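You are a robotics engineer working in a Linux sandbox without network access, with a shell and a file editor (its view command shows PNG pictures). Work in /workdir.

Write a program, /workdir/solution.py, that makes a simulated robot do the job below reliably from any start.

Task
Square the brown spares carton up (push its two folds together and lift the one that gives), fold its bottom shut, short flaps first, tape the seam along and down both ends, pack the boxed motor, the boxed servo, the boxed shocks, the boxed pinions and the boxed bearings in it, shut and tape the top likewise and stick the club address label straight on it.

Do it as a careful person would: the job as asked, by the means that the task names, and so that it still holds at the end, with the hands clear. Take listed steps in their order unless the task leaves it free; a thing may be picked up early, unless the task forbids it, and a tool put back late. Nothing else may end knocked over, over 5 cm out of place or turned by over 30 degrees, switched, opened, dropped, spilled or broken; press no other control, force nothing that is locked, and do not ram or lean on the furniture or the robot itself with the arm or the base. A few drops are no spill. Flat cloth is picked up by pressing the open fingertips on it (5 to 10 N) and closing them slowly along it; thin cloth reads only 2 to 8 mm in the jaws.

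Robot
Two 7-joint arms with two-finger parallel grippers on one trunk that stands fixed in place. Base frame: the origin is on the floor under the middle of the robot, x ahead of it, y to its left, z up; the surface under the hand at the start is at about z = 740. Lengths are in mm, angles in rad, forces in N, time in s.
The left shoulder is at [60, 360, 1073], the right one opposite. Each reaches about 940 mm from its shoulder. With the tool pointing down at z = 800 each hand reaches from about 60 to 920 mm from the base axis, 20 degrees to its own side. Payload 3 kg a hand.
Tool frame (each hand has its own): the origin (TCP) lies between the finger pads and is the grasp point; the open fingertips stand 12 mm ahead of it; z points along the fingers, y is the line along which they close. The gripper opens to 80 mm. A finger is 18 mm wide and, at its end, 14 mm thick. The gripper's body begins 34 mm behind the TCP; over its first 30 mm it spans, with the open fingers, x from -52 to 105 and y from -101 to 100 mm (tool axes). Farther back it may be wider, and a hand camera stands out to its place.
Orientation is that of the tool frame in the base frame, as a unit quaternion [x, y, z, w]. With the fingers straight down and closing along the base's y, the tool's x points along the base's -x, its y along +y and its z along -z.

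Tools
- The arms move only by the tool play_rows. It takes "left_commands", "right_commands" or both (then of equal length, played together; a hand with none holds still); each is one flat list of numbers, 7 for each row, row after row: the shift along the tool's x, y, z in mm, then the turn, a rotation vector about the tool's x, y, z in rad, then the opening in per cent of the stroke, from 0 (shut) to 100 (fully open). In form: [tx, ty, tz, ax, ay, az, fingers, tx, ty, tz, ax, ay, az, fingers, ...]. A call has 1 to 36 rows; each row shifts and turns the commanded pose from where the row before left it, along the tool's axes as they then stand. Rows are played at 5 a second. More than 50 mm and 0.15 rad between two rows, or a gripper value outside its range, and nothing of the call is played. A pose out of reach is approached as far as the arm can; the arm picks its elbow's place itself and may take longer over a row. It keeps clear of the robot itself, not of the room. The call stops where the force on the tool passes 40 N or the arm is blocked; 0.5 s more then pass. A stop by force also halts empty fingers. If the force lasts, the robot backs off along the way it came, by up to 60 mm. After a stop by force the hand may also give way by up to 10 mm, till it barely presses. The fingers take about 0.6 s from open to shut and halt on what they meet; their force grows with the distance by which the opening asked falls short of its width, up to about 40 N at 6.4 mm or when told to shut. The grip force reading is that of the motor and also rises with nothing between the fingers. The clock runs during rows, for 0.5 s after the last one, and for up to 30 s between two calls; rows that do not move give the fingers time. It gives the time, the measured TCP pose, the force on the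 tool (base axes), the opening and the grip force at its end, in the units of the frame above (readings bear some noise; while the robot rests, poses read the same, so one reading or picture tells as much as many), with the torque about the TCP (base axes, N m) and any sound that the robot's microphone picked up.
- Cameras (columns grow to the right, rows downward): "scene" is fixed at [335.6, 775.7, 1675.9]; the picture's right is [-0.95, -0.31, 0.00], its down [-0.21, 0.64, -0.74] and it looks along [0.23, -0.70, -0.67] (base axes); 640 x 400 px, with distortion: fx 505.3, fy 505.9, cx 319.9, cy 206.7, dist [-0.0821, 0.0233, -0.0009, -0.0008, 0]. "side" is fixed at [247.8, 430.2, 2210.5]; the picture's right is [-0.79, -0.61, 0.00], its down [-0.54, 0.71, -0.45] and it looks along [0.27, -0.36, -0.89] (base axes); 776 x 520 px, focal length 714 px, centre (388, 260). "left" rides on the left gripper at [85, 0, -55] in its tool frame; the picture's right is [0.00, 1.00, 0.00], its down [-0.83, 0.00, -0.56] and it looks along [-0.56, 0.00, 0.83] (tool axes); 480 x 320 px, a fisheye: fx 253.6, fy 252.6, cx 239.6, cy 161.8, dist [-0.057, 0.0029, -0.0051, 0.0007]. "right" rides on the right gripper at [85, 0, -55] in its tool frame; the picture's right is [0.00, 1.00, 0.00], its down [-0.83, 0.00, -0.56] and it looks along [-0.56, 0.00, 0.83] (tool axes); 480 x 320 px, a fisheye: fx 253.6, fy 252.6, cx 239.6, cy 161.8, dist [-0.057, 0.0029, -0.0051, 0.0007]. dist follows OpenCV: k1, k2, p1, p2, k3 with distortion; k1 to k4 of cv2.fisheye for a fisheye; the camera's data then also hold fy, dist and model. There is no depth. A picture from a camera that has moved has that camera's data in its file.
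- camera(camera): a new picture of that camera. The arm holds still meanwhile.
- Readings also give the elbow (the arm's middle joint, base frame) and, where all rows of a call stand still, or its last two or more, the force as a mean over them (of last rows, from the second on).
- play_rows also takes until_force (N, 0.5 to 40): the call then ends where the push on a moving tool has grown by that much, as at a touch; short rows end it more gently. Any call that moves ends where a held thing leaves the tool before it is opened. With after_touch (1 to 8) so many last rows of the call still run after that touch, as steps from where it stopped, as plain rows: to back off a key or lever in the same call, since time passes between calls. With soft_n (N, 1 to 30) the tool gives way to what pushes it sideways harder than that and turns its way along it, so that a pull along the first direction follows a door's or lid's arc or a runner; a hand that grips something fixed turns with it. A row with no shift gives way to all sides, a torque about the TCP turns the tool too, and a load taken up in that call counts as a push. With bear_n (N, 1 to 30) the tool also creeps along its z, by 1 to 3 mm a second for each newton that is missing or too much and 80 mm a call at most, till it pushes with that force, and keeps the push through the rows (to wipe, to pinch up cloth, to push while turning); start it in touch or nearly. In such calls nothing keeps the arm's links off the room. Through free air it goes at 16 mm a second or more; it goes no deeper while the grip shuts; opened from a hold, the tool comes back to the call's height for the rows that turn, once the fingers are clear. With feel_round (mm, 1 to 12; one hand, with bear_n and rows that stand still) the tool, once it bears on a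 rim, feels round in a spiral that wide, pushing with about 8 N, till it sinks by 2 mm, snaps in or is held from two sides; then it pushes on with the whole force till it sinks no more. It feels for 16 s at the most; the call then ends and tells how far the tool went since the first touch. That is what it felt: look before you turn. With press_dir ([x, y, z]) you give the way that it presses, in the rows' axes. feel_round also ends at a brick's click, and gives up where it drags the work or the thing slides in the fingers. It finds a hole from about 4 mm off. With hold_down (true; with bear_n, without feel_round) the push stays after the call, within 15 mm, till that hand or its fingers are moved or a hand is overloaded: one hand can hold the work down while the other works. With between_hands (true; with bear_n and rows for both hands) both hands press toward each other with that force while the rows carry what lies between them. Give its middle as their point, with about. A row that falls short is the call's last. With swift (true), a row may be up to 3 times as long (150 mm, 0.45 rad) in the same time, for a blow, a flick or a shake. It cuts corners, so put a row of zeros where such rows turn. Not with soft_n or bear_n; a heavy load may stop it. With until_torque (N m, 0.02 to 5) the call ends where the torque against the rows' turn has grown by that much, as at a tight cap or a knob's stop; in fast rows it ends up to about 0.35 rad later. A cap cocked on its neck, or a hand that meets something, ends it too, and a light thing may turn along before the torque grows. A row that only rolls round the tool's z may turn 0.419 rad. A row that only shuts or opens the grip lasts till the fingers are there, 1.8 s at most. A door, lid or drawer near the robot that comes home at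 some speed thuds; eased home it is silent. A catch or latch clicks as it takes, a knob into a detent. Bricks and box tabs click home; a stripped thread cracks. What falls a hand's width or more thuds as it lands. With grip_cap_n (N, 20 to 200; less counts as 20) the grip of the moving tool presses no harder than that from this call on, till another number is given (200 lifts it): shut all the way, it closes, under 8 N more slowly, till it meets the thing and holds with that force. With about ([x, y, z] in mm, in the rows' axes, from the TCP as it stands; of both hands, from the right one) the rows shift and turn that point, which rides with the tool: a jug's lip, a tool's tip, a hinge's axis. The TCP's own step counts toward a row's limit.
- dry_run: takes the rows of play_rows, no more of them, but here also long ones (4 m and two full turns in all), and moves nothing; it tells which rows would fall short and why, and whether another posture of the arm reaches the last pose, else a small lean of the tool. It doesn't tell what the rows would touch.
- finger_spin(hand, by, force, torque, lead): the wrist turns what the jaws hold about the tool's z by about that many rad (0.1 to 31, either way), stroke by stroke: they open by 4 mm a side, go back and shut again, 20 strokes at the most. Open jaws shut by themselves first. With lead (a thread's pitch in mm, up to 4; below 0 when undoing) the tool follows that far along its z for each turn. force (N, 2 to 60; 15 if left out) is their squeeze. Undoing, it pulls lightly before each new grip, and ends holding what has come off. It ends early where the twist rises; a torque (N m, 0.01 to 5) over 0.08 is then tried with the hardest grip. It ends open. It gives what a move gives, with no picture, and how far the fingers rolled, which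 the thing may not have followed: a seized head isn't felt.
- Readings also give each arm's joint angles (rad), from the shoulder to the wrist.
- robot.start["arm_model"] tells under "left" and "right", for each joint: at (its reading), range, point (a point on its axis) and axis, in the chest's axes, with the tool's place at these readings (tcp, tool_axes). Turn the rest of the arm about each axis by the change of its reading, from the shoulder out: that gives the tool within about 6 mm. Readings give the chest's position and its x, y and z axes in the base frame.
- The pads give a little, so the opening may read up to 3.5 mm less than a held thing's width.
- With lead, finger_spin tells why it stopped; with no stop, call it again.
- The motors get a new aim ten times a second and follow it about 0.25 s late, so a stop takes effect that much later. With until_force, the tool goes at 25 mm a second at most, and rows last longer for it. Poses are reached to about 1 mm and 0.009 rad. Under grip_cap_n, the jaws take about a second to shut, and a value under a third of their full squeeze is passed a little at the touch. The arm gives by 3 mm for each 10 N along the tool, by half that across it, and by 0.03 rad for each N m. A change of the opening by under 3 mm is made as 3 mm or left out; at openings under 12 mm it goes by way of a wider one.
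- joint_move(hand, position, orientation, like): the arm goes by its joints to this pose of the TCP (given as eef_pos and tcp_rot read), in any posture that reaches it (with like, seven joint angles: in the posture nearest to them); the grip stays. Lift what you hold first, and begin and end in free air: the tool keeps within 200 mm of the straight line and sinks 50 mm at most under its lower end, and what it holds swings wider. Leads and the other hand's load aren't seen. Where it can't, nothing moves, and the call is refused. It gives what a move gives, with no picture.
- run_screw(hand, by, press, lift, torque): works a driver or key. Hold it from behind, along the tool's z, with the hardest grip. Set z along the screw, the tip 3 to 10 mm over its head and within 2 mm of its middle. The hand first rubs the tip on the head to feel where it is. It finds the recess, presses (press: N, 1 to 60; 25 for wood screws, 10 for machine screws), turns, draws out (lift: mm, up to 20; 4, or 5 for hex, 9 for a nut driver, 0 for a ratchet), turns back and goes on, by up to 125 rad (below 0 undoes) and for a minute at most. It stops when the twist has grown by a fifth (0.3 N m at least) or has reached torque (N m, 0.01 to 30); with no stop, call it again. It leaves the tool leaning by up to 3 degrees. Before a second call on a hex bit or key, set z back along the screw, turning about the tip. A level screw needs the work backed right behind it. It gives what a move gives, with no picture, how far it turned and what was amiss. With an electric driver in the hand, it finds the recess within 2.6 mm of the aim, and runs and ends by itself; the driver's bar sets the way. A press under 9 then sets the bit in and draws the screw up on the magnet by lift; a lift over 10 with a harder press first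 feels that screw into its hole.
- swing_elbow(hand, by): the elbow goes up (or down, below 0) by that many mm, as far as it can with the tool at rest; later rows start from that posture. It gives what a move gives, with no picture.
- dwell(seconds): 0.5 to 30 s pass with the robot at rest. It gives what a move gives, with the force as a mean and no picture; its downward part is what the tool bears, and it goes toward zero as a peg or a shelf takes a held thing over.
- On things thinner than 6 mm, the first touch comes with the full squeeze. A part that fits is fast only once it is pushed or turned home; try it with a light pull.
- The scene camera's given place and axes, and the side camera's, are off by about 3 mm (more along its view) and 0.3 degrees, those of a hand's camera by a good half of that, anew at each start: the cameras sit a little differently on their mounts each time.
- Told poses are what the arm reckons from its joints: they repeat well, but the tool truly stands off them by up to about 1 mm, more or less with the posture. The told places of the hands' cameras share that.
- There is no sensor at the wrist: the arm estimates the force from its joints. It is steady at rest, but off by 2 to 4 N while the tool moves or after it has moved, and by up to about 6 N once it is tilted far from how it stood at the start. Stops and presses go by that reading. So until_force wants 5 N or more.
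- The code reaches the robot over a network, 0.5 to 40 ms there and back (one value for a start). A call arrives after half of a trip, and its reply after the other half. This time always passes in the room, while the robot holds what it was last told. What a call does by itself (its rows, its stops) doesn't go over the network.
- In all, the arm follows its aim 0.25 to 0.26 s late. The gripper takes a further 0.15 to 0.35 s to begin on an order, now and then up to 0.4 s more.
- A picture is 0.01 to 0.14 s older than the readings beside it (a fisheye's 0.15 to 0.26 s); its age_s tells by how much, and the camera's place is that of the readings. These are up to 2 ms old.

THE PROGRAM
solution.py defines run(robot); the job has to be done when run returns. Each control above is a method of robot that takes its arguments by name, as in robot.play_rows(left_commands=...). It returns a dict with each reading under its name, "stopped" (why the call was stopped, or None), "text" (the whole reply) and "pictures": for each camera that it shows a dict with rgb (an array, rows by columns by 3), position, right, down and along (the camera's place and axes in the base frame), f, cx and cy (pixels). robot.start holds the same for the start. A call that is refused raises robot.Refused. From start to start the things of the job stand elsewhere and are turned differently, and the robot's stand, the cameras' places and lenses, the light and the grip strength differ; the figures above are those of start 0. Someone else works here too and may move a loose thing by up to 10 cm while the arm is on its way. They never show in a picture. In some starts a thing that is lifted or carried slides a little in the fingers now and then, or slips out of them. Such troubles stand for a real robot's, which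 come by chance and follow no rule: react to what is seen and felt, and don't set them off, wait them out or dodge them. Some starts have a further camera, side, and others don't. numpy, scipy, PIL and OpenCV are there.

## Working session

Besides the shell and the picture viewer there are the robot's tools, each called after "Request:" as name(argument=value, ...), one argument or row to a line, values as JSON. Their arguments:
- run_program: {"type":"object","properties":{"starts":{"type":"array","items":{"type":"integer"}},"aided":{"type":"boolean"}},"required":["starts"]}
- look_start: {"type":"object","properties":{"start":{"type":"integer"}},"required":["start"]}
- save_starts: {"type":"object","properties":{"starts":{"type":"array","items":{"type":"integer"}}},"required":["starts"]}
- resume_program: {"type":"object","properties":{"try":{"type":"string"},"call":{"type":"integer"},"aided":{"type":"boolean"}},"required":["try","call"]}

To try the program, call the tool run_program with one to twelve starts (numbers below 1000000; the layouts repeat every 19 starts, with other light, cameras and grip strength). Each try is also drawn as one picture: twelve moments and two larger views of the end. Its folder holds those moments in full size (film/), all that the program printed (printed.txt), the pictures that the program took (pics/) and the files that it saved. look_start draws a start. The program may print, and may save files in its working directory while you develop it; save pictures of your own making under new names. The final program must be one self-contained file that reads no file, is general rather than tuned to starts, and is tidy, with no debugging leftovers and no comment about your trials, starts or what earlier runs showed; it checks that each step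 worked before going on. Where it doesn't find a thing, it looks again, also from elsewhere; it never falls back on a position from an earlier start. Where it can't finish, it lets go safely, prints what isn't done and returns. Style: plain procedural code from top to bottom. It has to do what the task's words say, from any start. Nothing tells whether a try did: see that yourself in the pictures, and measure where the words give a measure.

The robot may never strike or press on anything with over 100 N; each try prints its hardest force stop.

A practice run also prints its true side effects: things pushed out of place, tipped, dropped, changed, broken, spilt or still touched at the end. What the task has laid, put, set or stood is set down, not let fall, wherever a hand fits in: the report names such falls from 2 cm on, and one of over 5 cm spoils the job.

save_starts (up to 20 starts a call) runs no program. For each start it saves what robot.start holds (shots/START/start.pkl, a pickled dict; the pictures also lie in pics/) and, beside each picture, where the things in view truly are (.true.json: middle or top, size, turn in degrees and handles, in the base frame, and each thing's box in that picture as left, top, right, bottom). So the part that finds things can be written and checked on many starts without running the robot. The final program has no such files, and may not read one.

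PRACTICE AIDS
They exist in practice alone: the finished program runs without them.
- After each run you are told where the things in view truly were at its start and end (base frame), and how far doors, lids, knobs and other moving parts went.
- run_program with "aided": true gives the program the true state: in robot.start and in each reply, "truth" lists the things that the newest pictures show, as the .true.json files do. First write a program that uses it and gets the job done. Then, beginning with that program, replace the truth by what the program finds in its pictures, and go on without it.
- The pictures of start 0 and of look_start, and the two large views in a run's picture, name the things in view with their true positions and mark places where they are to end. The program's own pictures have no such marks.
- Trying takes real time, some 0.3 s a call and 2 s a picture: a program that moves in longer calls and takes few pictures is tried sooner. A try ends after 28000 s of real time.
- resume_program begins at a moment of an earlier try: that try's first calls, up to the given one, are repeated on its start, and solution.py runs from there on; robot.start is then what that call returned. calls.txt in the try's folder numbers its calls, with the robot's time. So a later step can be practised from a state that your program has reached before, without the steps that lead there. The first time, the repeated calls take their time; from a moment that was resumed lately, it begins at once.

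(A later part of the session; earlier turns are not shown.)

```bash
cd /workdir && cat plan.py
```

```text
# Looking round, and recovering

def photos(*hands):
    wait(0.5)
    return [develop(S['robot'].camera(camera=hand)['pictures'][hand]) for hand in hands]


def rest():
    """Both hands up, open and back on their own sides, with the elbows in an easy posture."""
    lift_hands()
    S['grip'].update(left=80, right=80)
    poses = [(np.array([480, S['work'][1] + SIDE[hand] * 290, 1080]), tool(-Z, heading(SIDE[hand] * 135))) for hand in HANDS]
    with suppress(Short):
        travel(*poses)
    for hand, (p, R) in zip(HANDS, poses):
        angles = S['read'][hand + '_joint angles']
        if max(abs(angles[0]), abs(angles[2])) > 1.3 or norm(aim(hand)[0] - p) > 10:
            with suppress(S['robot'].Refused):
                S['read'] = S['robot'].joint_move(hand=hand, position=p.tolist(), orientation=Rot.from_matrix(R).as_quat().tolist(),
                                                  like=[0, -0.2, 0, 2.3, 0, 0.9, -0.8])
                S['aim'][hand] = pose(hand)


def draw_back():
    """Get the hands clear after a miss, and set down what they still hold."""
    gun, box = has_gun(), S['held'] if S['held'] and holds(*S['held'][:2]) else None
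    shut = [hand for hand in HANDS if S['grip'][hand] == 0]
    if shut and not gun and not box:
        jaws(**{hand: 50 for hand in shut})
    with suppress(Short):
        move(*[shifted(hand, 10 * Z - 20 * aim(hand)[1][:, 2]) for hand in HANDS], speed=60)
    lift_hands()
    if gun:
        move(left=shifted('left', 150 * Y))
        put_gun(*S['gun'])
    if box:
        put(box[0], *box[2])
    S['held'] = None
    rest()


def attempt(act, *arguments):
    """Tell whether something went through without a miss."""
    try:
        act(*arguments)
        return True
    except Missed:
        draw_back()
        return False


def survey(shift=0):
    """Four pictures that cover the table."""
    lift_hands(1080)
    S['grip'].update(left=80, right=80)
    S['views'] = []
    for shots in ((((600, 230, 1280), (600, 80, TABLE), Y), ((600, -380, 1280), (600, -230, TABLE), -Y)),
                  (((480, 330, 1280), (540, 330, TABLE), -X), ((640, -170, 1230), (640, -70, TABLE), -Y))):
        travel(*[camera_pose(np.add(eye, shift * (X + 0.6 * Z)), target, top) for eye, target, top in shots])
        S['views'] += photos(*HANDS)
    return S['views']


def find_on_table(name, find, least, *arguments):
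    """Find a thing in the pictures of the table, taking new ones from elsewhere where it does not show well."""
    for shift in (-70, -140, None):
        centre, yaw, score = find(S['views'], *arguments)
        if score > least:
            return centre, yaw
        if shift:
            survey(shift)
    raise Failed('the %s is not to be seen' % name)


def find_flat(views):
    return fit_carton(views, states(FLAT), (600, -150), 200, np.arange(-180, 180, 3.0))[:3]


def find_carton(candidates, near=None, yaw=None):
    """Look at the carton with both hands' cameras, and keep its pose and which of these states it is in."""
    near, yaw = S['carton'] if near is None else (near, yaw)
    lift_hands()
    S['grip'].update(left=80, right=80)
    for higher, turn in ((0, 12), (50, 45), (-30, 90), (20, 90)):
        eye = np.array([min(near[0], 600), np.clip(near[1], -170, -40), max(1130, near[2] + 330) + higher])
        travel(*[camera_pose(eye + SIDE[hand] * 215 * Y, near - SIDE[hand] * 80 * Y, SIDE[hand] * Y) for hand in HANDS])
        S['close'] = photos(*HANDS)
        top, turned, score, state = fit_carton(S['close'], candidates, near, 110, yaw + np.arange(-turn, turn + 1, 3.0))
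        if score > 16:
            sure = norm((top - near)[:2]) < 45 and abs(turned - yaw) < turn
            near, yaw = top, turned
            if sure:
                S['carton'], S['state'] = (top, turned), state
                rest()
                return top, turned
    raise Failed('the carton does not look as it should')


# Carrying the boxes. To be packed, a box is taken across its length and near its top, as the hand does not fit into the carton.

TO_PACK = (0, 180), 4
TO_PARK = (0, 90, 180, 270), 10, 1.5


def inside(points, centre, yaw, half):
    """Which points lie over a turned rectangle."""
    return (abs(((points - centre) @ rot(Z, yaw))[..., :2]) < half).all(-1)


def clashes(p, R, opening, name):
    """How many points of the hand would be in something: a thing of the job, or where no picture shows bare table behind."""
    fingers = block((-12, 12), [s * (opening / 2 + d) for s in (-1, 1) for d in (4, 17)], (13, -10))
    points = p + np.vstack([fingers, block((-27, 27), np.linspace(-106, 106, 11), (-30, -70)), block((68, 109), (-19, 19), (-42,))]) @ R.T
    solids = S['solids'] + [(top, yaw, np.array(BOXES[other][1:3]) / 2 + 2) for other, (top, yaw) in S['boxes'].items() if other != name]
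    known = sum((inside(points, top, yaw, half) & (points[:, 2] < top[2])).sum() for top, yaw, half in solids)
    return 3 * known + (np.max([sample(view, 'table', points[None])[0] for view in S['views']], axis=0) < 0.5).sum()


def strain(hand, p, R):
    """How far a pose lies outside what the arm does with ease; 3 and more is out of reach."""
    wrist = (p - 200 * R[:, 2] - [60, SIDE[hand] * 360, 0])[:2]
    camera = np.degrees(np.arctan2(R[1, 0], R[0, 0]) - np.arctan2(wrist[1], wrist[0]))
    return max(0, (340 - norm(wrist)) / 40, (norm(wrist) - 770) / 8) + 3 * (abs(wrap(camera + SIDE[hand] * 45)) < 35)


def grips(name, top, yaw, turns, deep, right_cost=0):
    """Ways to take a box, so deep under its top, the freest first: cost, hand, pose and opening."""
    found, p = [], top - min(deep, BOXES[name][3] - 18) * Z
    for hand in HANDS:
        for turn in turns:
            opening = min(80, BOXES[name][1 if turn % 180 else 2] + 18)
            for tilt in (0, 14, -14, 28):
                R = tool(-Z * cos(tilt) + heading(yaw + turn) * sin(tilt), heading(yaw + turn))
                if strain(hand, p, R) < 3:
                    failed = sum(other == hand and (np.array(gap(tried, (p, R))) < (12, 0.3)).all() for other, tried in S['tried'])
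                    liking = abs(tilt) / 20 + np.hypot(p[0] - 60, p[1] - SIDE[hand] * 360) / 2000 + right_cost * (hand == 'right')
                    found.append((clashes(p, R, opening, name) + strain(hand, p, R) + 3 * failed + liking, hand, (p, R), opening))
    return sorted(found, key=lambda grip: grip[0])


def easiest(*arguments):
    """The cost of the best way to take a box."""
    return min([grip[0] for grip in grips(*arguments)], default=99)


def holds(hand, name):
    return S['grip'][hand] == 0 and BOXES[name][1] - 6 < width(hand) < BOXES[name][2] + 6


def pick(name, *wishes):
    """Find a box from close by and lift it. Returns the hand, its axes in those of the box, and the height of its grasp."""
    top, yaw = S['boxes'][name]
    ways = grips(name, top, yaw, *wishes)
    if not ways:
        raise Failed('the boxed %s is out of reach' % name)
    _, hand, (p, R), opening = ways[0]
    S['tried'].append((hand, (p, R)))
    S['grip'][hand] = 80
    travel(**{hand: (p - 235 * R[:, 2], R)})
    go(hand, (p - 170 * R[:, 2], R))
    seen, turned, score = find_box(photos(hand), name, top, 110)
    if score < 0.6:
        rest()
        survey()
        seen, turned = find_on_table('boxed ' + name, find_box, 0.5, name)
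    S['boxes'][name] = seen, turned
    if score < 0.6 or norm(seen - top) > 15 or abs(wrap(turned - yaw, 90)) > 15:
        raise Missed('the box has moved')
    if abs(wrap(turned - yaw, 180)) > 45 and BOXES[name][2] - BOXES[name][1] > 5:
        raise Missed('the box lies the other way round')
    turned = yaw + wrap(turned - yaw, 90)
    p, R = p + seen - top, rot(Z, turned - yaw) @ R
    S['grip'][hand] = opening
    go(hand, (p - 45 * R[:, 2], R), speed=150)
    if go(hand, (p, R), speed=25, until_force=12):
        raise Missed('something is under the fingers')
    jaws(**{hand: 0})
    S['held'] = hand, name, (p, R)
    if not holds(hand, name):
        raise Missed('the box is not in the fingers')
    go(hand, shifted(hand, 20 * Z), speed=50)
    go(hand, (np.array([*p[:2], 985]), R), speed=150)
    return hand, rot(Z, -turned) @ R, p[2]


def put(hand, p, R):
    """Lower the held box to this pose and let go."""
    travel(**{hand: (np.array([*p[:2], 985]), R)}, speed=170)
    go(hand, (p + 25 * Z, R), speed=120)
    if not holds(*S['held'][:2]):
        raise Missed('the box has slipped out')
    go(hand, (p, R), speed=25, until_force=8)
    S['held'] = None
    jaws(**{hand: min(80, max(20, width(hand)) + 9)})
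    go(hand, (np.array([*p[:2], 985]), R), speed=150)


def in_the_way(points, margin):
    return np.any([inside(points, centre, yaw, np.add(half, margin)) for centre, yaw, half in S['zones']], axis=0)


def open_carton(centre, yaw):
    """The room that the carton takes with its flaps spread."""
    return [(centre * [1, 1, 0] + z * Z, yaw, half) for z, half in ((900, (165, 80)), (875, (110, 148)))]


def parking(name, hand, held, height):
    """The nearest bare spot out of the way where the box can be set down and later taken up again, and its yaw there."""
    top = S['boxes'][name][0]
    grid = plane(np.array([550, S['work'][1] + 100, TABLE]), 550, 10.0)
    bare = np.max([sample(view, 'table', grid) for view in S['views']], axis=0) > 0.5
    for other, (centre, yaw) in S['boxes'].items():
        spot = inside(grid, centre, yaw, np.array(BOXES[other][1:3]) / 2 + 8)
        bare = bare | spot if other == name else bare & ~spot
    room = 10 * cv2.distanceTransform(np.uint8(bare), cv2.DIST_L2, 5)
    spots = grid[(room > 48) & ~in_the_way(grid, 45) & (SIDE[hand] * (grid[..., 1] - S['work'][1]) > -100)] * [1, 1, 0] + top * Z
    ways = []
    for spot in spots[np.argsort(norm(spots - top, axis=1))][::3]:
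        for yaw in range(0, 360, 45):
            p, R = np.array([*spot[:2], height]), rot(Z, yaw) @ held
            if strain(hand, p, R) < 1:
                ways.append((clashes(p, R, 80, name) + strain(hand, p, R) + easiest(name, spot, yaw, *TO_PACK), spot, yaw))
        ways.sort(key=lambda way: way[0])
        if ways and ways[0][0] < 0.65:
            break
    if not ways:
        raise Failed('there is no room to set the boxed %s aside' % name)
    return ways[0][1:]


def park(name):
    S['solids'] = S['fixtures']
    hand, held, height = pick(name, *TO_PARK)
    S['solids'] = S['fixtures'] + open_carton(S['work'], 0)
    spot, yaw = parking(name, hand, held, height)
    put(hand, np.array([*spot[:2], height]), rot(Z, yaw) @ held)
    S['boxes'][name] = spot, yaw
    S['parked'].append(name)
    if hand == 'right':
        rest()


def pack_box(name, across, level, deep):
    top, yaw = S['carton']
    S['solids'] = S['fixtures'] + open_carton(top, yaw)
    hand, held, height = pick(name, TO_PACK[0], deep)
    R = tool(-Z, heading(yaw + SIDE[hand] * 90)) @ tool(-Z, held[:, 0]).T @ held
    p = top + across * heading(yaw + 90)
    p[2] = max(809 + 22 * R[2, 0], level + height - TABLE + 2)
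    put(hand, p, R)


# The steps of the job

def lay_out():
    """Find everything, and choose the work place: to the left of the tape gun and in good reach of both hands."""
    survey()
    S['boxes'] = {name: find_on_table('boxed ' + name, find_box, 0.5, name) for name in BOXES}
    S['gun'] = gun, turn = find_on_table('tape gun', find_gun, 0.5)
    S['label'] = label, along = find_on_table('label', find_label, 0.5)
    S['carton'] = centre, yaw = find_on_table('carton', find_flat, 16)
    S['goal'] = goal = np.array([540, gun[1] + 255, FLAT])
    S['work'] = work = np.array([558, np.clip(goal[1] + 70, -170, -70), 0])
    S['fixtures'] = [(label + 26 * heading(along) + 4 * Z, along, (64, 63)), (label + 4 * Z, along, (61, 42)), (gun + 26 * Z, turn, (158, 68))]
    S['zones'] = [(centre + (goal - centre) * share, yaw, (172, 123)) for share in np.linspace(0, 1, 6)]
    S['zones'] += [(goal, yaw + wrap(-90 - yaw) * share, (172, 123)) for share in np.linspace(0, 1, 10)]
    S['zones'] += [(goal + 70 * Y, 0, (115, 240)), (goal + 70 * Y, 0, (30, 290)), (work, 0, (110, 230)), (gun - 40 * X, turn, (160, 60))]
    rest()


def make_room():
    """Set aside the boxes that lie where the carton or the hands will be, or that could not be taken from beside the open carton."""
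    for _ in range(20):
        S['solids'] = S['fixtures'] + open_carton(S['work'], 0)
        names = [name for name, (top, yaw) in S['boxes'].items()
                 if in_the_way(top, 36) or (name not in S['parked'] and easiest(name, top, yaw, *TO_PACK) > 0.65)]
        if not names:
            return
        S['solids'] = S['fixtures']
        attempt(park, min(names, key=lambda name: easiest(name, *S['boxes'][name], *TO_PARK)))
    raise Failed('the boxes could not be cleared from the work place')


def lay_across():
    """Slide the flat carton until its folds lie to the left and to the right of the work place."""
    goal = S['goal']
    for _ in range(7):
        centre, yaw = find_carton(states(FLAT))
        turn = np.clip(wrap(-90 - yaw), -60, 60)
        if abs(turn) < 4 and norm(goal - centre) < 12:
            return
        if attempt(slide_flat, centre, turn, goal):
            S['carton'] = goal, yaw + turn
    raise Failed('the flat carton does not slide into place')


def square():
    for _ in range(3):
        lay_across()
        centre, yaw = S['carton']
        if attempt(square_up, centre, heading(yaw)):
            S['carton'] = centre - 70 * heading(yaw) + (TUBE - FLAT) * Z, yaw
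        find_carton(states(FLAT) + states(TUBE))
        if S['state'][0] == TUBE:
            return
    raise Failed('the carton does not stay square')


def stand_up():
    """Stand the tube on its top flaps, with the seam pointing ahead."""
    work = S['work']
    for _ in range(7):
        top, yaw = S['carton']
        if S['state'][0] == TUBE:
            if attempt(roll_over, top - 74 * Z, -heading(yaw), 104, work + 861.5 * Z, (-30, 60), (25, 0), (30, 60, 50, 15)):
                S['carton'] = work + ON_FLAPS * Z, yaw
        elif abs(yaw) < 6 and norm((top - work)[:2]) < 35:
            return
        elif attempt(turn_carton, top, -heading(yaw), work + ON_FLAPS * Z):
            S['carton'] = work + ON_FLAPS * Z, 0
        find_carton(states(TUBE) + states(ON_FLAPS, skews=(-6, 0, 6)))
    raise Failed('the carton does not stand bottom up')


def open_wide():
    """Bend the flaps out of the hands' way: the long ones, and for packing the short ones too."""
    for _ in range(6):
        (top, yaw), (rim, long, short, skew) = S['carton'], S['state']
        if long > (-60 if rim == UPRIGHT else -25):
            attempt(spread, top, heading(yaw + 90), 72, 80, *((125, 8) if rim == UPRIGHT else (95, 0.5)))
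        elif rim == UPRIGHT and short > -30:
            attempt(spread_short, top, heading(yaw))
        else:
            return
        find_carton(states(rim, (-74, -46, -23, 0), (-45, 0), (skew,)))
    raise Failed('the flaps do not stay open')


def fold():
    """Fold the short flaps, and once they stay down, the long ones."""
    tucked = False
    for _ in range(7):
        (top, yaw), (rim, long, short, _) = S['carton'], S['state']
        if tucked and long > 20:
            return
        if tucked and short > 76:
            attempt(fold_long, top, heading(yaw + 90), rim == UPRIGHT)
        else:
            tucked = attempt(fold_short, top, heading(yaw))
        find_carton(states(rim, (-74, -46, -15), (88, 45, 0, -45)) + states(rim, (10, 32, 46), (88,)))
    raise Failed('the flaps do not stay folded')


def use_gun():
    centre, turn = S['gun']
    for offset in ([-40, -18, 230], [-90, 40, 300]):
        travel(right=(centre + offset, DOWN))
        seen, turned, score = find_gun(photos('right'), centre, 130)
        if score > 0.5:
            break
    else:
        raise Failed('the tape gun is not to be seen')
    take_gun(seen, turned)
    S['gun'] = seen, turned
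    tape(S['carton'][0], heading(S['carton'][1]))
    put_gun(*S['gun'])


def seal():
    for _ in range(4):
        whole = attempt(use_gun)
        find_carton(states(S['state'][0], (TAPED, SHUT, 32, 46, 60), (88,)))
        if whole and S['state'][1] >= SHUT:
            return
    raise Failed('the tape does not hold')


def turn_over():
    work = S['work']
    for _ in range(3):
        top, yaw = S['carton']
        if attempt(roll_over, top - 67 * Z, heading(yaw + 90), 74, work + 809.5 * Z, (-180, 0), (-18, 0, 25), (35, 85, 85, 25)):
            S['carton'] = work + UPRIGHT * Z, yaw
        find_carton(states(ON_FLAPS, (TAPED,)) + states(UPRIGHT))
        if S['state'][0] == UPRIGHT:
            return
    raise Failed('the carton does not stand top up')


def pack():
    """Two piles in the middle of the carton, clear of where the short flaps swing in."""
    for name, *place in (('motor', -38, 744, 2), ('servo', 16, 744, -1), ('shocks', 16, 770, 4), ('pinions', -38, 786, 4), ('bearings', 16, 794, 4)):
        for _ in range(8):
            done = attempt(pack_box, name, *place)
            find_carton(states(UPRIGHT, (-72,), (-42,)))
            if done:
                del S['boxes'][name]
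                break
        else:
            raise Failed('the boxed %s is not packed' % name)


def fetch_label():
    middle, yaw = S['label']
    for depth, up in ((-60, 130), (-30, 170)):
        travel(left=by_label(middle, heading(yaw), depth, up))
        seen, turned, score = find_label(photos('left'), middle, 100)
        if score > 0.45:
            break
    else:
        raise Failed('the label is not on its feeder')
    S['label'] = seen, turned
    peel_label(seen, heading(turned))
    if share(photos('left')[0], 'paper', seen, turned, 90, 56) > 0.6:
        raise Missed('the label is still on its feeder')


def label():
    if not any(attempt(fetch_label) for _ in range(3)):
        raise Failed('the label does not come off its feeder')
    stick_label(*S['carton'])
    top, yaw = find_carton(states(UPRIGHT, (TAPED,)))
    if max(share(view, 'paper', top + LABEL_ASIDE * heading(yaw + 90), yaw, 100, 64) for view in S['close']) < 0.7:
        raise Failed('the label is not to be seen on the carton')


STEPS = [('find the things', lay_out), ('make room', make_room), ('square the carton up', square), ('stand it bottom up', stand_up),
         ('open the bottom flaps', open_wide), ('fold the bottom', fold), ('tape the bottom', seal), ('turn the carton over', turn_over),
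         ('open the top flaps', open_wide), ('pack the boxes', pack), ('fold the top', fold), ('tape the top', seal), ('stick the label on', label)]


def run(robot):
    begin(robot)
    S.update(work=np.array([558, -100, 0]), held=None, parked=[], tried=[])
    for k, (_, step) in enumerate(STEPS):
        try:
            step()
        except (Failed, Missed, robot.Refused) as trouble:
            print('Stopped: %s. Not done: %s.' % (trouble, ', '.join(name for name, _ in STEPS[k:])))
            for _ in range(3):
                try:
                    return draw_back()
                except (Missed, robot.Refused):
                    continue
            return
```

```bash
cd /workdir && cat dev.py mk.sh sl.sh lg.sh; ls; ls runs | tail -20
```

```text
import pickle, sys, os, json, time
RESUME = None
OVERRIDE = False
STOP = 99
PATCH = {}
def log(*a):
    with open('log.txt', 'a') as f: f.write(' '.join(str(x) for x in a) + '\n')
T = {}
def brief(r):
    out = []
    for t in r.get('truth', []):
        T[t['name']] = t; n = t['name']
        if n.startswith('brown spares carton'):
            n = n[20:]
            if 'now' in t: out.append(''.join(w[0] for w in n.replace('back', 'K').split()) + '=%d' % round(t['now']))
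            elif not n: out.append('C%s y%d t%d' % ([int(x) for x in t['centre']], t['yaw'], t['tilt']))
    return ' '.join(o for o in sorted(out) if not o.endswith('f=0') and not o.startswith(('Kw', 'lw'))).replace(', ', ',')
class Counting:
    def __init__(s, robot): s.r, s.n, s.start, s.Refused = robot, 0, robot.start, robot.Refused; brief(robot.start)
    def __getattr__(s, k):
        def f(**a):
            s.n += 1; r = getattr(s.r, k)(**a); b = brief(r)
            fr = sys._getframe(1)
            while fr.f_code.co_name in ('play', 'move', 'go', 'travel', 'both', 'jaws', 'wait', '<listcomp>', 'photos'): fr = fr.f_back
            if k == 'camera':
                pickle.dump(({a: b for a, b in r['pictures'][a['camera']].items()}, dict(T)), open('pic%04d_%s.pkl' % (s.n, a['camera']), 'wb'))
            else:
                odd = [l[:330] for l in r['text'].split('\n') if l and not l.startswith(('clock', 'left_', 'right_', 'chest', 'left joints', 'right joints', 'stops so far'))]
                if k == 'dwell': odd = [l for l in odd if l.startswith('heard')]
                if 'out of reach' in r['text']: log('   q', r['left_joint angles'], r['left_elbow'], r['right_joint angles'], r['right_elbow'])
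                I = lambda v: ','.join('%d' % round(x) for x in v)
                log(' %d %s:%d L%s w%.1f R%s w%.1f %s %s' % (s.n, fr.f_code.co_name, fr.f_lineno - fr.f_code.co_firstlineno, I(r['left_wrist_force']), r['left_gripper_width'],
                    I(r['right_wrist_force']), r['right_gripper_width'], b, ('!! ' if any(not l.startswith('heard') for l in odd) else '') + '|'.join(odd)))
            return r
        return f
def true_carton():
    c = T.get('brown spares carton')
    if not c: return None
    p, yaw = np.array(c['centre'], float), c['yaw']
    w = T.get('brown spares carton right wall', {}).get('now', 90)
    if p[2] < 760: return p * [1, 1, 0] + 70 * cos(w) * heading(yaw) + (FLAT if w < 30 else TUBE) * Z, yaw
    return p * [1, 1, 0] + 72 * (1 if cos(yaw) + 0.5 * -sin(yaw) > 0 else -1) * heading(yaw + 90) + 70 * cos(w) * heading(yaw) + (ON_FLAPS if p[2] > 830 else UPRIGHT) * Z, yaw
_fit_carton, _find_box, _find_gun, _find_label, _attempt = fit_carton, find_box, find_gun, find_label, attempt
def fit_carton(views, candidates, near, span, yaws):
    t0 = time.time(); top, yaw, score, state = _fit_carton(views, candidates, near, span, yaws); t = true_carton()
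    pickle.dump((candidates, near, span, yaws, t), open('fit%04d.pkl' % S['robot'].n, 'wb'))
    log('* carton', np.round(top), round(yaw, 1), round(score, 2), state, 'err', t and (np.round(top - t[0]), round(wrap(yaw - t[1], 180), 1)), '%.1fs' % (time.time() - t0))
    if state[1] >= 89: log('* tape share', [round(float(share(v, 'tape', top + 3 * Z, yaw, 190, 30)), 2) for v in views])
    if OVERRIDE and t and span < 200 and (np.linalg.norm(top - t[0]) > 12 or score <= 0.15 or abs(wrap(yaw - t[1], 180)) > 4):
        side = 'bottom' if t[0][2] == ON_FLAPS else 'top'
        now = lambda *ws: np.mean([T.get('brown spares carton %s %s flap' % (w, side), {'now': 0})['now'] for w in ws])
        state = min(candidates, key=lambda c: abs(c[0] - t[0][2]) * 9 + abs(c[1] - now('front', 'back')) + abs(c[2] - now('left', 'right')))
        log('* OVERRIDE', state)
        return t[0], np.mean(yaws) + wrap(t[1] - np.mean(yaws), 180), 0.5, state
    return top, yaw, score, state
def logged(f, name):
    def g(views, *a):
        r = f(views, *a); n = name or 'boxed ' + a[0]; t = T.get(n)
        log('*', n, None if r[0] is None else np.round(r[0][:2]), round(r[1]), round(r[2], 2), 'err', t and r[0] is not None and (np.round(r[0] - t['centre'])[:2], round(wrap(r[1] - t['yaw'], 90))))
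        return r
    return g
find_box, find_gun, find_label = logged(_find_box, None), logged(_find_gun, 'red tape gun'), logged(_find_label, 'club address label')
def attempt(act, *arguments):
    def f(*a):
        try: act(*a)
        except Missed as e: log('* MISSED', act.__name__, str(e)[:100]); raise
    return _attempt(f, *arguments)
_take_gun = take_gun
def take_gun(*a):
    _take_gun(*a); photos('right')
def staged(k, name, step):
    def f():
        if RESUME and k < RESUME[1] or k >= STOP: return
        if RESUME and k == RESUME[1]:
            D = pickle.load(open('/workdir/runs/%s/state%d.pkl' % RESUME, 'rb')); S['robot'].n = D.pop('n')
            for key in ('views', 'close'):
                if key in D: D[key] = [develop(v) for v in D[key]]
            T.update(D.pop('T')); S.update(D); S.update(PATCH)
        D = {a: b for a, b in S.items() if a not in ('robot', 'read')}; D['n'] = S['robot'].n; D['T'] = T
        for key in ('views', 'close'):
            if key in D: D[key] = [{a: b for a, b in v.items() if a == 'rgb' or np.ndim(b) < 2} for v in D[key]]
        pickle.dump(D, open('state%d.pkl' % k, 'wb')); log('== %d %s call %d  %s' % (k, name, S['robot'].n, time.strftime('%H:%M:%S')))
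        try: step()
        except Exception as e: log('* FAILED', repr(e)[:150]); raise
    return f
STEPS = [(name, staged(k, name, step)) for k, (name, step) in enumerate(STEPS)]
_run = run
def run(robot): _run(Counting(robot))
#!/bin/bash
# ./mk.sh [run_folder stage] ; env EXTRA = python line appended
cd /workdir; cat base.py see.py steps.py plan.py dev.py > solution.py
if [ -n "$1" ]; then echo "RESUME = ('$1', $2)" >> solution.py; grep "^== $2 " runs/$1/log.txt; fi
echo "$EXTRA" >> solution.py
python3 -m py_compile solution.py
#!/bin/bash
# short condensed log
W=${W:-230} ./lg.sh $1 $2 | sed -E 's/ C[-0-9,]+ y-?[0-9]+ t[0-9]+//; s/left hand out of reach, approached as far as the arm can/LOOR/; s/right hand out of reach, approached as far as the arm can/ROOR/; s/ [A-Za-z]+=-?[0-9]+//g; s/the force on the tool changed by as much.*/touch/; s/the force on the tool passed its limit at/FORCE/; s/the readings are from.*//' | grep -v 'by_the_ends:5\|put:6.*touch' | cut -c1-${C:-130}
#!/bin/bash
# ./lg.sh run [from_stage] : condensed log (vision lines shortened, stops shown)
awk "/^== ${2:-0} /,0" runs/$1/log.txt | grep -E '^[=*]|!!' | sed -E 's/array|np.float64//g; s/[][()]//g; s/ +/ /g; s/\. / /g; s/\.,/,/g; s/ [0-9.]+s$//; s/boxed //' | cut -c1-${W:-150}
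__pycache__
base.py
bench.py
cases.pkl
cset.py
dev.py
e1.py
exp.py
exp_keep.py
exp_label.py
exp_pack.py
fake.py
ik.py
kin.py
last.py
lastm.sh
lg.sh
mk.sh
mont.py
newfit.py
o1.txt
o2.txt
old
ov.py
pics
plan.py
pv.py
runs
see.py
see_old.py
sf.py
shots
sim.py
simall.sh
sl.sh
solution.py
start0
steps.py
sweep.py
t.py
t1.py
t2.py
t3.py
t4.py
t5.py
t6.py
t7.py
things.py
tl.sh
tv.py
v
vis.py
x.sh
070_start39
070_start41
070_start43
070_start47
070_start53
071_start38
072_start38
073_start53
074_start47
074_start57
074_start59
074_start61
074_start63
074_start64
074_start67
074_start68
074_start69
074_start70
074_start71
074_start75
```

```bash
cd /workdir && for r in 63 75 47 57 71 59 61 68; do echo "--- $r"; grep -n -B2 -A1 'passed its limit' runs/074_start$r/log.txt | cut -c1-260; done
```

```text
--- 63
339- 334 pick:31 L-1,0,0 w79.7 R1,2,-3 w55.4 C[556,-141,792] y178 t90 Kbf=90 Ktf=-73 fbf=90 rbf=90 rtf=-50 rw=88 
340- 335 pick:32 L0,0,0 w79.7 R0,3,-2 w55.4 C[556,-141,792] y178 t90 Kbf=90 Ktf=-73 ftf=-71 rbf=90 rtf=-50 rw=88 
341: 336 put:2 L-1,0,0 w79.7 R1,3,-3 w55.4 C[556,-141,792] y178 t90 Kbf=90 Ktf=-73 ftf=-71 ltf=-49 rbf=90 rtf=-50 rw=88 !! stopped in row 5 (right hand): the force on the tool passed its limit at 40 N (the readings are from after the stop); the commanded pose 
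342:* MISSED pack_box stopped in row 5 (right hand): the force on the tool passed its limit at 40 N (the readings are from
343- 337 draw_back:7 L-1,1,0 w79.7 R2,1,-4 w55.4 C[556,-141,792] y178 t90 Kbf=90 Ktf=-73 ftf=-71 ltf=-49 rbf=90 rtf=-50 rw=88 
--- 75
131- 125 around:2 L0,-1,0 w48.0 R-1,2,1 w48.0 rw=2 
132- 126 square_up:19 L0,-1,0 w48.0 R-2,2,1 w48.0 rw=2 
133: 127 square_up:20 L-1,-2,2 w48.0 R1,2,0 w48.0 rw=2 !! stopped in row 5 (left hand): the force on the tool passed its limit at 40 N (the readings are from after the stop); the commanded pose is now the measured one
134:* MISSED square_up stopped in row 5 (left hand): the force on the tool passed its limit at 40 N (the readings are from 
135- 128 draw_back:7 L0,-1,-2 w48.0 R-1,4,0 w48.0 rw=2 
--- 47
124- 117 square_up:19 L0,0,-1 w47.5 R1,1,1 w47.9 rw=2 
125- 118 square_up:20 L-2,2,3 w47.5 R0,1,0 w47.9 rw=2 
126: 119 squeeze:3 L-1,-1,2 w47.9 R0,1,1 w47.9 rw=2 !! stopped in row 3 (left hand): the force on the tool passed its limit at 40 N (the readings are from after the stop); the commanded pose is now the measured one
127:* MISSED square_up stopped in row 3 (left hand): the force on the tool passed its limit at 40 N (the readings are from 
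128- 120 draw_back:7 L0,0,-2 w47.5 R0,2,0 w47.9 rw=2 
--- 57
106- 101 squeeze:3 L0,2,4 w47.6 R0,-7,1 w48.0 rw=2 
107- 102 square_up:23 L-1,4,5 w47.6 R1,-6,0 w48.0 rw=2 
108: 103 square_up:23 L0,0,-2 w47.6 R0,2,0 w48.0 rw=2 !! stopped in row 13 (right hand): the force on the tool passed its limit at 45 N (the readings are from after the stop); the commanded pose is now the measured one
109:* MISSED square_up stopped in row 13 (right hand): the force on the tool passed its limit at 45 N (the readings are fro
110- 104 draw_back:7 L1,-2,1 w47.6 R2,0,-2 w48.0 rw=2 
--- 71
103- 98 around:2 L0,0,0 w47.9 R1,-1,-1 w47.9 C[541,-197,742] y-90 t0 rw=2 
104- 99 square_up:19 L-1,0,0 w47.9 R-1,2,1 w47.9 C[541,-197,742] y-90 t0 rw=2 
105: 100 square_up:20 L0,0,1 w47.9 R1,-2,1 w47.9 C[541,-197,742] y-90 t0 rw=2 !! stopped in row 5 (right hand): the force on the tool passed its limit at 40 N (the readings are from after the stop); the commanded pose is now the measured one
106:* MISSED square_up stopped in row 5 (right hand): the force on the tool passed its limit at 40 N (the readings are from
107- 101 draw_back:7 L1,1,0 w47.9 R1,1,-1 w47.9 C[541,-197,742] y-90 t0 rw=2 
--
118- 114 around:2 L-1,1,1 w47.9 R0,0,0 w47.9 C[541,-197,742] y-90 t0 rw=2 
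119- 115 square_up:19 L1,0,0 w47.9 R1,1,0 w47.9 C[541,-197,742] y-90 t0 rw=2 
120: 116 square_up:20 L-1,0,1 w47.9 R0,0,1 w47.9 C[541,-197,742] y-90 t0 rw=2 !! stopped in row 5 (left hand): the force on the tool passed its limit at 40 N (the readings are from after the stop); the commanded pose is now the measured one
121:* MISSED square_up stopped in row 5 (left hand): the force on the tool passed its limit at 40 N (the readings are from 
122- 117 draw_back:7 L0,0,-1 w47.9 R1,0,-1 w47.9 C[541,-197,742] y-90 t0 rw=2 
--- 59
--- 61
--- 68
```

```bash
cd /workdir && ./sl.sh 074_start67 | head -90
```

```text
== 0 find the things call 0 03:31:49
* motor 727 58 -3 0.85 err 0, -2, 6
* servo 439 101 135 0.84 err -1, -5, 1
* shocks 598 116 61 0.88 err 0, -2, -1
* pinions 520 58 162 0.8 err 0, -2, -2
* bearings 833 -18 70 0.77 err 1, -2, 1
* red tape gun 615 -440 12 0.73 err 1, -2, 2
* club address label 822 118 21 0.81 err -2, -0, 0
* carton 585 -190 750 -62.5 21.17 750, 0, 0, 0 err 32, -66, -138, 0.5
== 1 make room call 10 03:32:56
* servo 440 105 133 0.89 err 0, -1, -1
* pinions 522 60 163 0.86 err 2, 0, -1
* shocks 599 118 62 0.93 err 1, 0, 0
* motor 726 59 172 0.94 err -1, -1, 1
* MISSED park the box is not in the fingers
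* motor 647 113 168 0.63 err 0, -1, -1
* MISSED park the box has moved
* motor 649 114 169 0.93 err 2, -0, 0
* bearings 835 -16 68 0.86 err 3, 0, -1
 90 pick:25 L1,-1,2 w49.8 R0,2,1 w80.0 !! stopped in row 5 left hand: touch
* MISSED park something is under the fingers
* bearings 834 -16 69 0.85 err 2, -0, 0
 99 pick:25 L-1,0,1 w49.8 R-2,1,1 w80.0 !! stopped in row 4 left hand: touch
* MISSED park something is under the fingers
* bearings 834 -15 69 0.85 err 2, 1, 0
 108 pick:25 L0,0,0 w79.8 R-1,1,0 w49.9 !! stopped in row 4 right hand: touch
* MISSED park something is under the fingers
* bearings 834 -16 68 0.85 err 2, -0, -1
 117 pick:25 L1,-1,1 w49.8 R-1,0,1 w80.0 !! stopped in row 5 left hand: touch
* MISSED park something is under the fingers
* bearings 834 -15 69 0.82 err 2, 1, 0
 126 pick:25 L0,0,0 w79.8 R-1,-2,3 w49.9 !! stopped in row 5 right hand: touch
* MISSED park something is under the fingers
* bearings 834 -16 68 0.83 err 2, -0, -2
 135 pick:25 L1,-1,0 w49.8 R-2,1,0 w80.0 !! stopped in row 5 left hand: touch
* MISSED park something is under the fingers
* bearings 834 -15 68 0.81 err 2, 1, -1
 144 pick:25 L1,0,-1 w79.8 R-2,2,-1 w49.9 !! stopped in row 5 right hand: FORCE 40 N 
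* MISSED park something is under the fingers
* bearings 834 -16 68 0.85 err 2, -0, -1
 153 pick:25 L0,0,0 w49.8 R-1,1,0 w80.0 !! stopped in row 4 left hand: touch
* MISSED park something is under the fingers
* bearings 834 -15 69 0.84 err 2, 1, 0
 162 pick:25 L0,0,-1 w79.8 R-1,1,2 w49.9 !! stopped in row 5 right hand: touch
* MISSED park something is under the fingers
* bearings 834 -16 69 0.84 err 2, -0, 0
 171 pick:25 L1,0,-1 w49.8 R-1,1,1 w80.0 !! stopped in row 5 left hand: touch
* MISSED park something is under the fingers
* bearings 834 -15 69 0.79 err 2, 1, 0
 180 pick:25 L0,1,-2 w79.8 R-1,0,2 w49.9 !! stopped in row 5 right hand: touch
* MISSED park something is under the fingers
* bearings 834 -16 68 0.84 err 2, -0, -2
 189 pick:25 L0,0,1 w49.8 R0,1,0 w80.0 !! stopped in row 5 left hand: touch
* MISSED park something is under the fingers
* bearings 834 -15 69 0.83 err 2, 1, 0
 198 pick:25 L0,0,0 w79.8 R-4,-2,4 w49.9 !! stopped in row 5 right hand: touch
* MISSED park something is under the fingers
* bearings 834 -16 69 0.86 err 2, -0, 0
 207 pick:25 L-2,-2,3 w49.8 R-1,0,1 w80.0 !! stopped in row 4 left hand: touch
* MISSED park something is under the fingers
* FAILED Failed'the boxes could not be cleared from the work place'
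```

```bash
cd /workdir && cat pv.py; ls runs/074_start67 | head -70; sed -n '88,100p' runs/074_start67/log.txt | cut -c1-200; sed -n '86,92p' runs/074_start67/calls.txt | cut -c1-300
```

```text
import pickle,glob,sys,numpy as np
from PIL import Image
# pv.py run n1 n2 ... : montage of pictures by call number
run=sys.argv[1]; f=[glob.glob('runs/%s/pic%04d_*.pkl'%(run,int(n)))[0] if ':' not in n else glob.glob('runs/%s/pic%04d_*.pkl'%(n.split(':')[0],int(n.split(':')[1])))[0] for n in sys.argv[2:]]
cols=min(3,len(f)) if len(f)!=4 else 2
W=Image.new('RGB',(480*cols,320*((len(f)+cols-1)//cols)))
for i,x in enumerate(f): W.paste(Image.fromarray(pickle.load(open(x,'rb'))[0]['rgb']),(480*(i%cols),320*(i//cols)))
W.save('v/a.png')
calls.txt
film
film.png
fit0009.pkl
log.txt
pic0004_left.pkl
pic0005_right.pkl
pic0008_left.pkl
pic0009_right.pkl
pic0014_left.pkl
pic0028_left.pkl
pic0042_left.pkl
pic0056_left.pkl
pic0067_right.pkl
pic0074_left.pkl
pic0088_left.pkl
pic0097_left.pkl
pic0106_right.pkl
pic0115_left.pkl
pic0124_right.pkl
pic0133_left.pkl
pic0142_right.pkl
pic0151_left.pkl
pic0160_right.pkl
pic0169_left.pkl
pic0178_right.pkl
pic0187_left.pkl
pic0196_right.pkl
pic0205_left.pkl
pics
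printed.txt
solution.py
state0.pkl
state1.pkl
 80 put:2 L1,0,-4 w61.8 R0,1,1 w80.0 C[553,-124,742] y-63 t0 
 81 put:3 L-1,1,-3 w61.8 R-1,0,1 w80.0 C[553,-124,742] y-63 t0 
 82 put:6 L0,-1,-3 w61.8 R0,1,0 w80.0 C[553,-124,742] y-63 t0 
 83 put:8 L0,-1,-1 w70.8 R0,1,0 w80.0 C[553,-124,742] y-63 t0 
 84 put:9 L0,-1,-3 w70.8 R0,1,1 w80.0 C[553,-124,742] y-63 t0 
 85 pick:9 L0,0,0 w79.8 R0,1,0 w80.0 C[553,-124,742] y-63 t0 
 86 pick:10 L0,0,-1 w79.8 R0,1,0 w80.0 C[553,-124,742] y-63 t0 
 87 pick:11 L0,0,-1 w79.8 R0,1,0 w80.0 C[553,-124,742] y-63 t0 
* boxed bearings [835. -16.] 68 0.86 err (array([3., 0.]), -1)
 89 pick:24 L0,0,-1 w49.8 R-1,1,1 w80.0 C[553,-124,742] y-63 t0 
 90 pick:25 L1,-1,2 w49.8 R0,2,1 w80.0 C[553,-124,742] y-63 t0 !! stopped in row 5 (left hand): the force on the tool changed by as much as was asked; the commanded pose now lies on the row's line, as
* MISSED park something is under the fingers
 91 draw_back:7 L2,0,-1 w49.8 R-1,1,0 w80.0 C[553,-124,742] y-63 t0 
86 168.7 s play_rows
87 169.8 s dwell
88 169.8 s camera
89 171.5 s play_rows
90 172.9 s play_rows
91 174.1 s play_rows
92 175.6 s play_rows
```

```bash
cd /workdir && python3 pv.py 074_start67 4 5 8 9 88 106 && cp v/a.png v/b.png && python3 things.py 2>/dev/null | head -60; cat things.py
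```

```text
0 C [579,-102,-98] G - L [870,179,-86] [764,147,52] [583,72,-121] [799,-30,-124] [690,38,177] [499,125,-94] side
1 C [635,-105,-107] G - L [821,106,-69] [542,87,178] [447,-71,19] [624,132,-9] [626,51,-87] [703,95,158] side
2 C [654,-77,-65] G - L [853,204,-99] [528,183,-124] [663,193,-178] [735,174,165] [642,82,-119] [776,84,-52] side
3 C [704,-37,-72] G - L [931,237,-117] [558,111,-130] [643,198,-155] [727,207,-70] [810,234,-40] [758,112,106] side
4 C [534,-210,-148] G - L [824,111,-73] [716,96,-164] [504,136,170] [737,-132,163] [615,-50,137] [468,-44,70] side
5 C - G - L [817,186,-97] [590,178,47] [493,48,-78] [732,63,36] [610,102,-93] [410,19,-55] side
6 C [641,-80,-78] G - L [857,144,-88] [519,142,39] [512,43,109] [655,166,-78] [695,87,-89] [634,76,177] side
7 C [607,-143,-76] G - L [816,144,-94] [498,145,-74] [676,45,9] [709,120,-93] [523,13,-152] [799,-31,171] side
8 C [549,-82,-92] G [674,-398,10] L [848,153,-89] [483,188,128] [605,142,-39] [710,103,34] [419,65,-47] [762,-72,-163] side
9 C - G - L [849,87,-89] [610,8,-67] [677,86,-75] [428,19,-86] [787,-48,72] [703,-5,173] side
10 C [553,-124,-63] G [614,-438,10] L [824,118,-69] [727,60,171] [440,106,-46] [598,118,62] [520,60,74] [832,-16,159] side
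11 C [520,-183,-107] G - L [836,22,-74] [691,-31,-114] [441,39,172] [717,-211,-28] [598,-18,-13] [811,-107,22] side
12 C [681,-139,-108] G - L [825,138,-87] [520,135,173] [515,45,-65] [425,120,14] [621,33,-18] [711,80,127] side
13 C [617,10,-54] G [726,-307,7] L [931,213,-77] [679,224,166] [783,115,-28] [833,205,-139] [832,33,174] [507,160,-79] side
14 C [595,-179,-102] G - L [806,46,-87] [651,67,166] [446,-32,-113] [681,-21,115] [583,-11,-76] [759,-115,88] side
15 C - G [649,-368,13] L [802,149,-92] [652,113,-123] [551,191,-69] [409,191,15] [674,-18,155] [706,-174,137] side
16 C [601,-69,-77] G - L [807,199,-101] [566,165,-83] [479,73,162] [441,202,-61] [582,81,-78] [648,80,15] side
17 C [639,-156,-116] G [672,-440,9] L [824,154,-109] [552,57,-169] [427,53,144] [427,147,110] [631,36,55] [816,30,-1] side
18 C - G [713,-347,3] L [871,142,-91] [468,131,0] [573,121,-104] [772,62,-119] [649,137,96] [832,-40,56] side
['blue battery strap', 'boxed bearings', 'boxed motor', 'boxed pinions', 'boxed servo', 'boxed shocks', 'club address label', 'front left buggy wheel', 'gold thumb nut', 'label feeder', 'long stick pack', 'rear left buggy wheel', 'rear right buggy wheel', 'red finned motor clamp', 'red tape gun', 'silver buggy motor', 'yellow capped oil']
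{'name': 'boxed motor', 'centre': [483.0, 188.0, 760.0], 'size': [42.0, 62.0, 40.0], 'yaw': 128.0, 'tilt': 0, 'foot_top_z': [740.0, 780.0], 'box': [224, 4, 278, 54]}
import json,glob,numpy as np,cv2
from vis import *
def things(n):
    d={}
    for f in glob.glob(f'shots/{n}/pics/*.true.json'):
        j=json.load(open(f)); j=j['things'] if isinstance(j,dict) and 'things' in j else j
        if isinstance(j,dict): j=[v for v in j.values() if isinstance(v,list) and v and isinstance(v[0],dict)][0]
        for t in j: d[t['name']]=t
    return d
if __name__=='__main__':
  for n in range(19):
    d=things(n)
    f=lambda k:(str([int(x) for x in d[k]['centre'][:2]]+[int(d[k]['yaw'])]).replace(' ','') if k in d else '-')
    print(n,'C',f('brown spares carton'),'G',f('red tape gun'),'L',f('club address label'),*[f('boxed '+b) for b in ('motor','servo','shocks','pinions','bearings')], 'side' if glob.glob(f'shots/{n}/pics/*side.png') else '')
  print(sorted(set(k for n in range(19) for k in things(n) if 'carton' not in k)))
  print(things(8)['boxed motor'])
```

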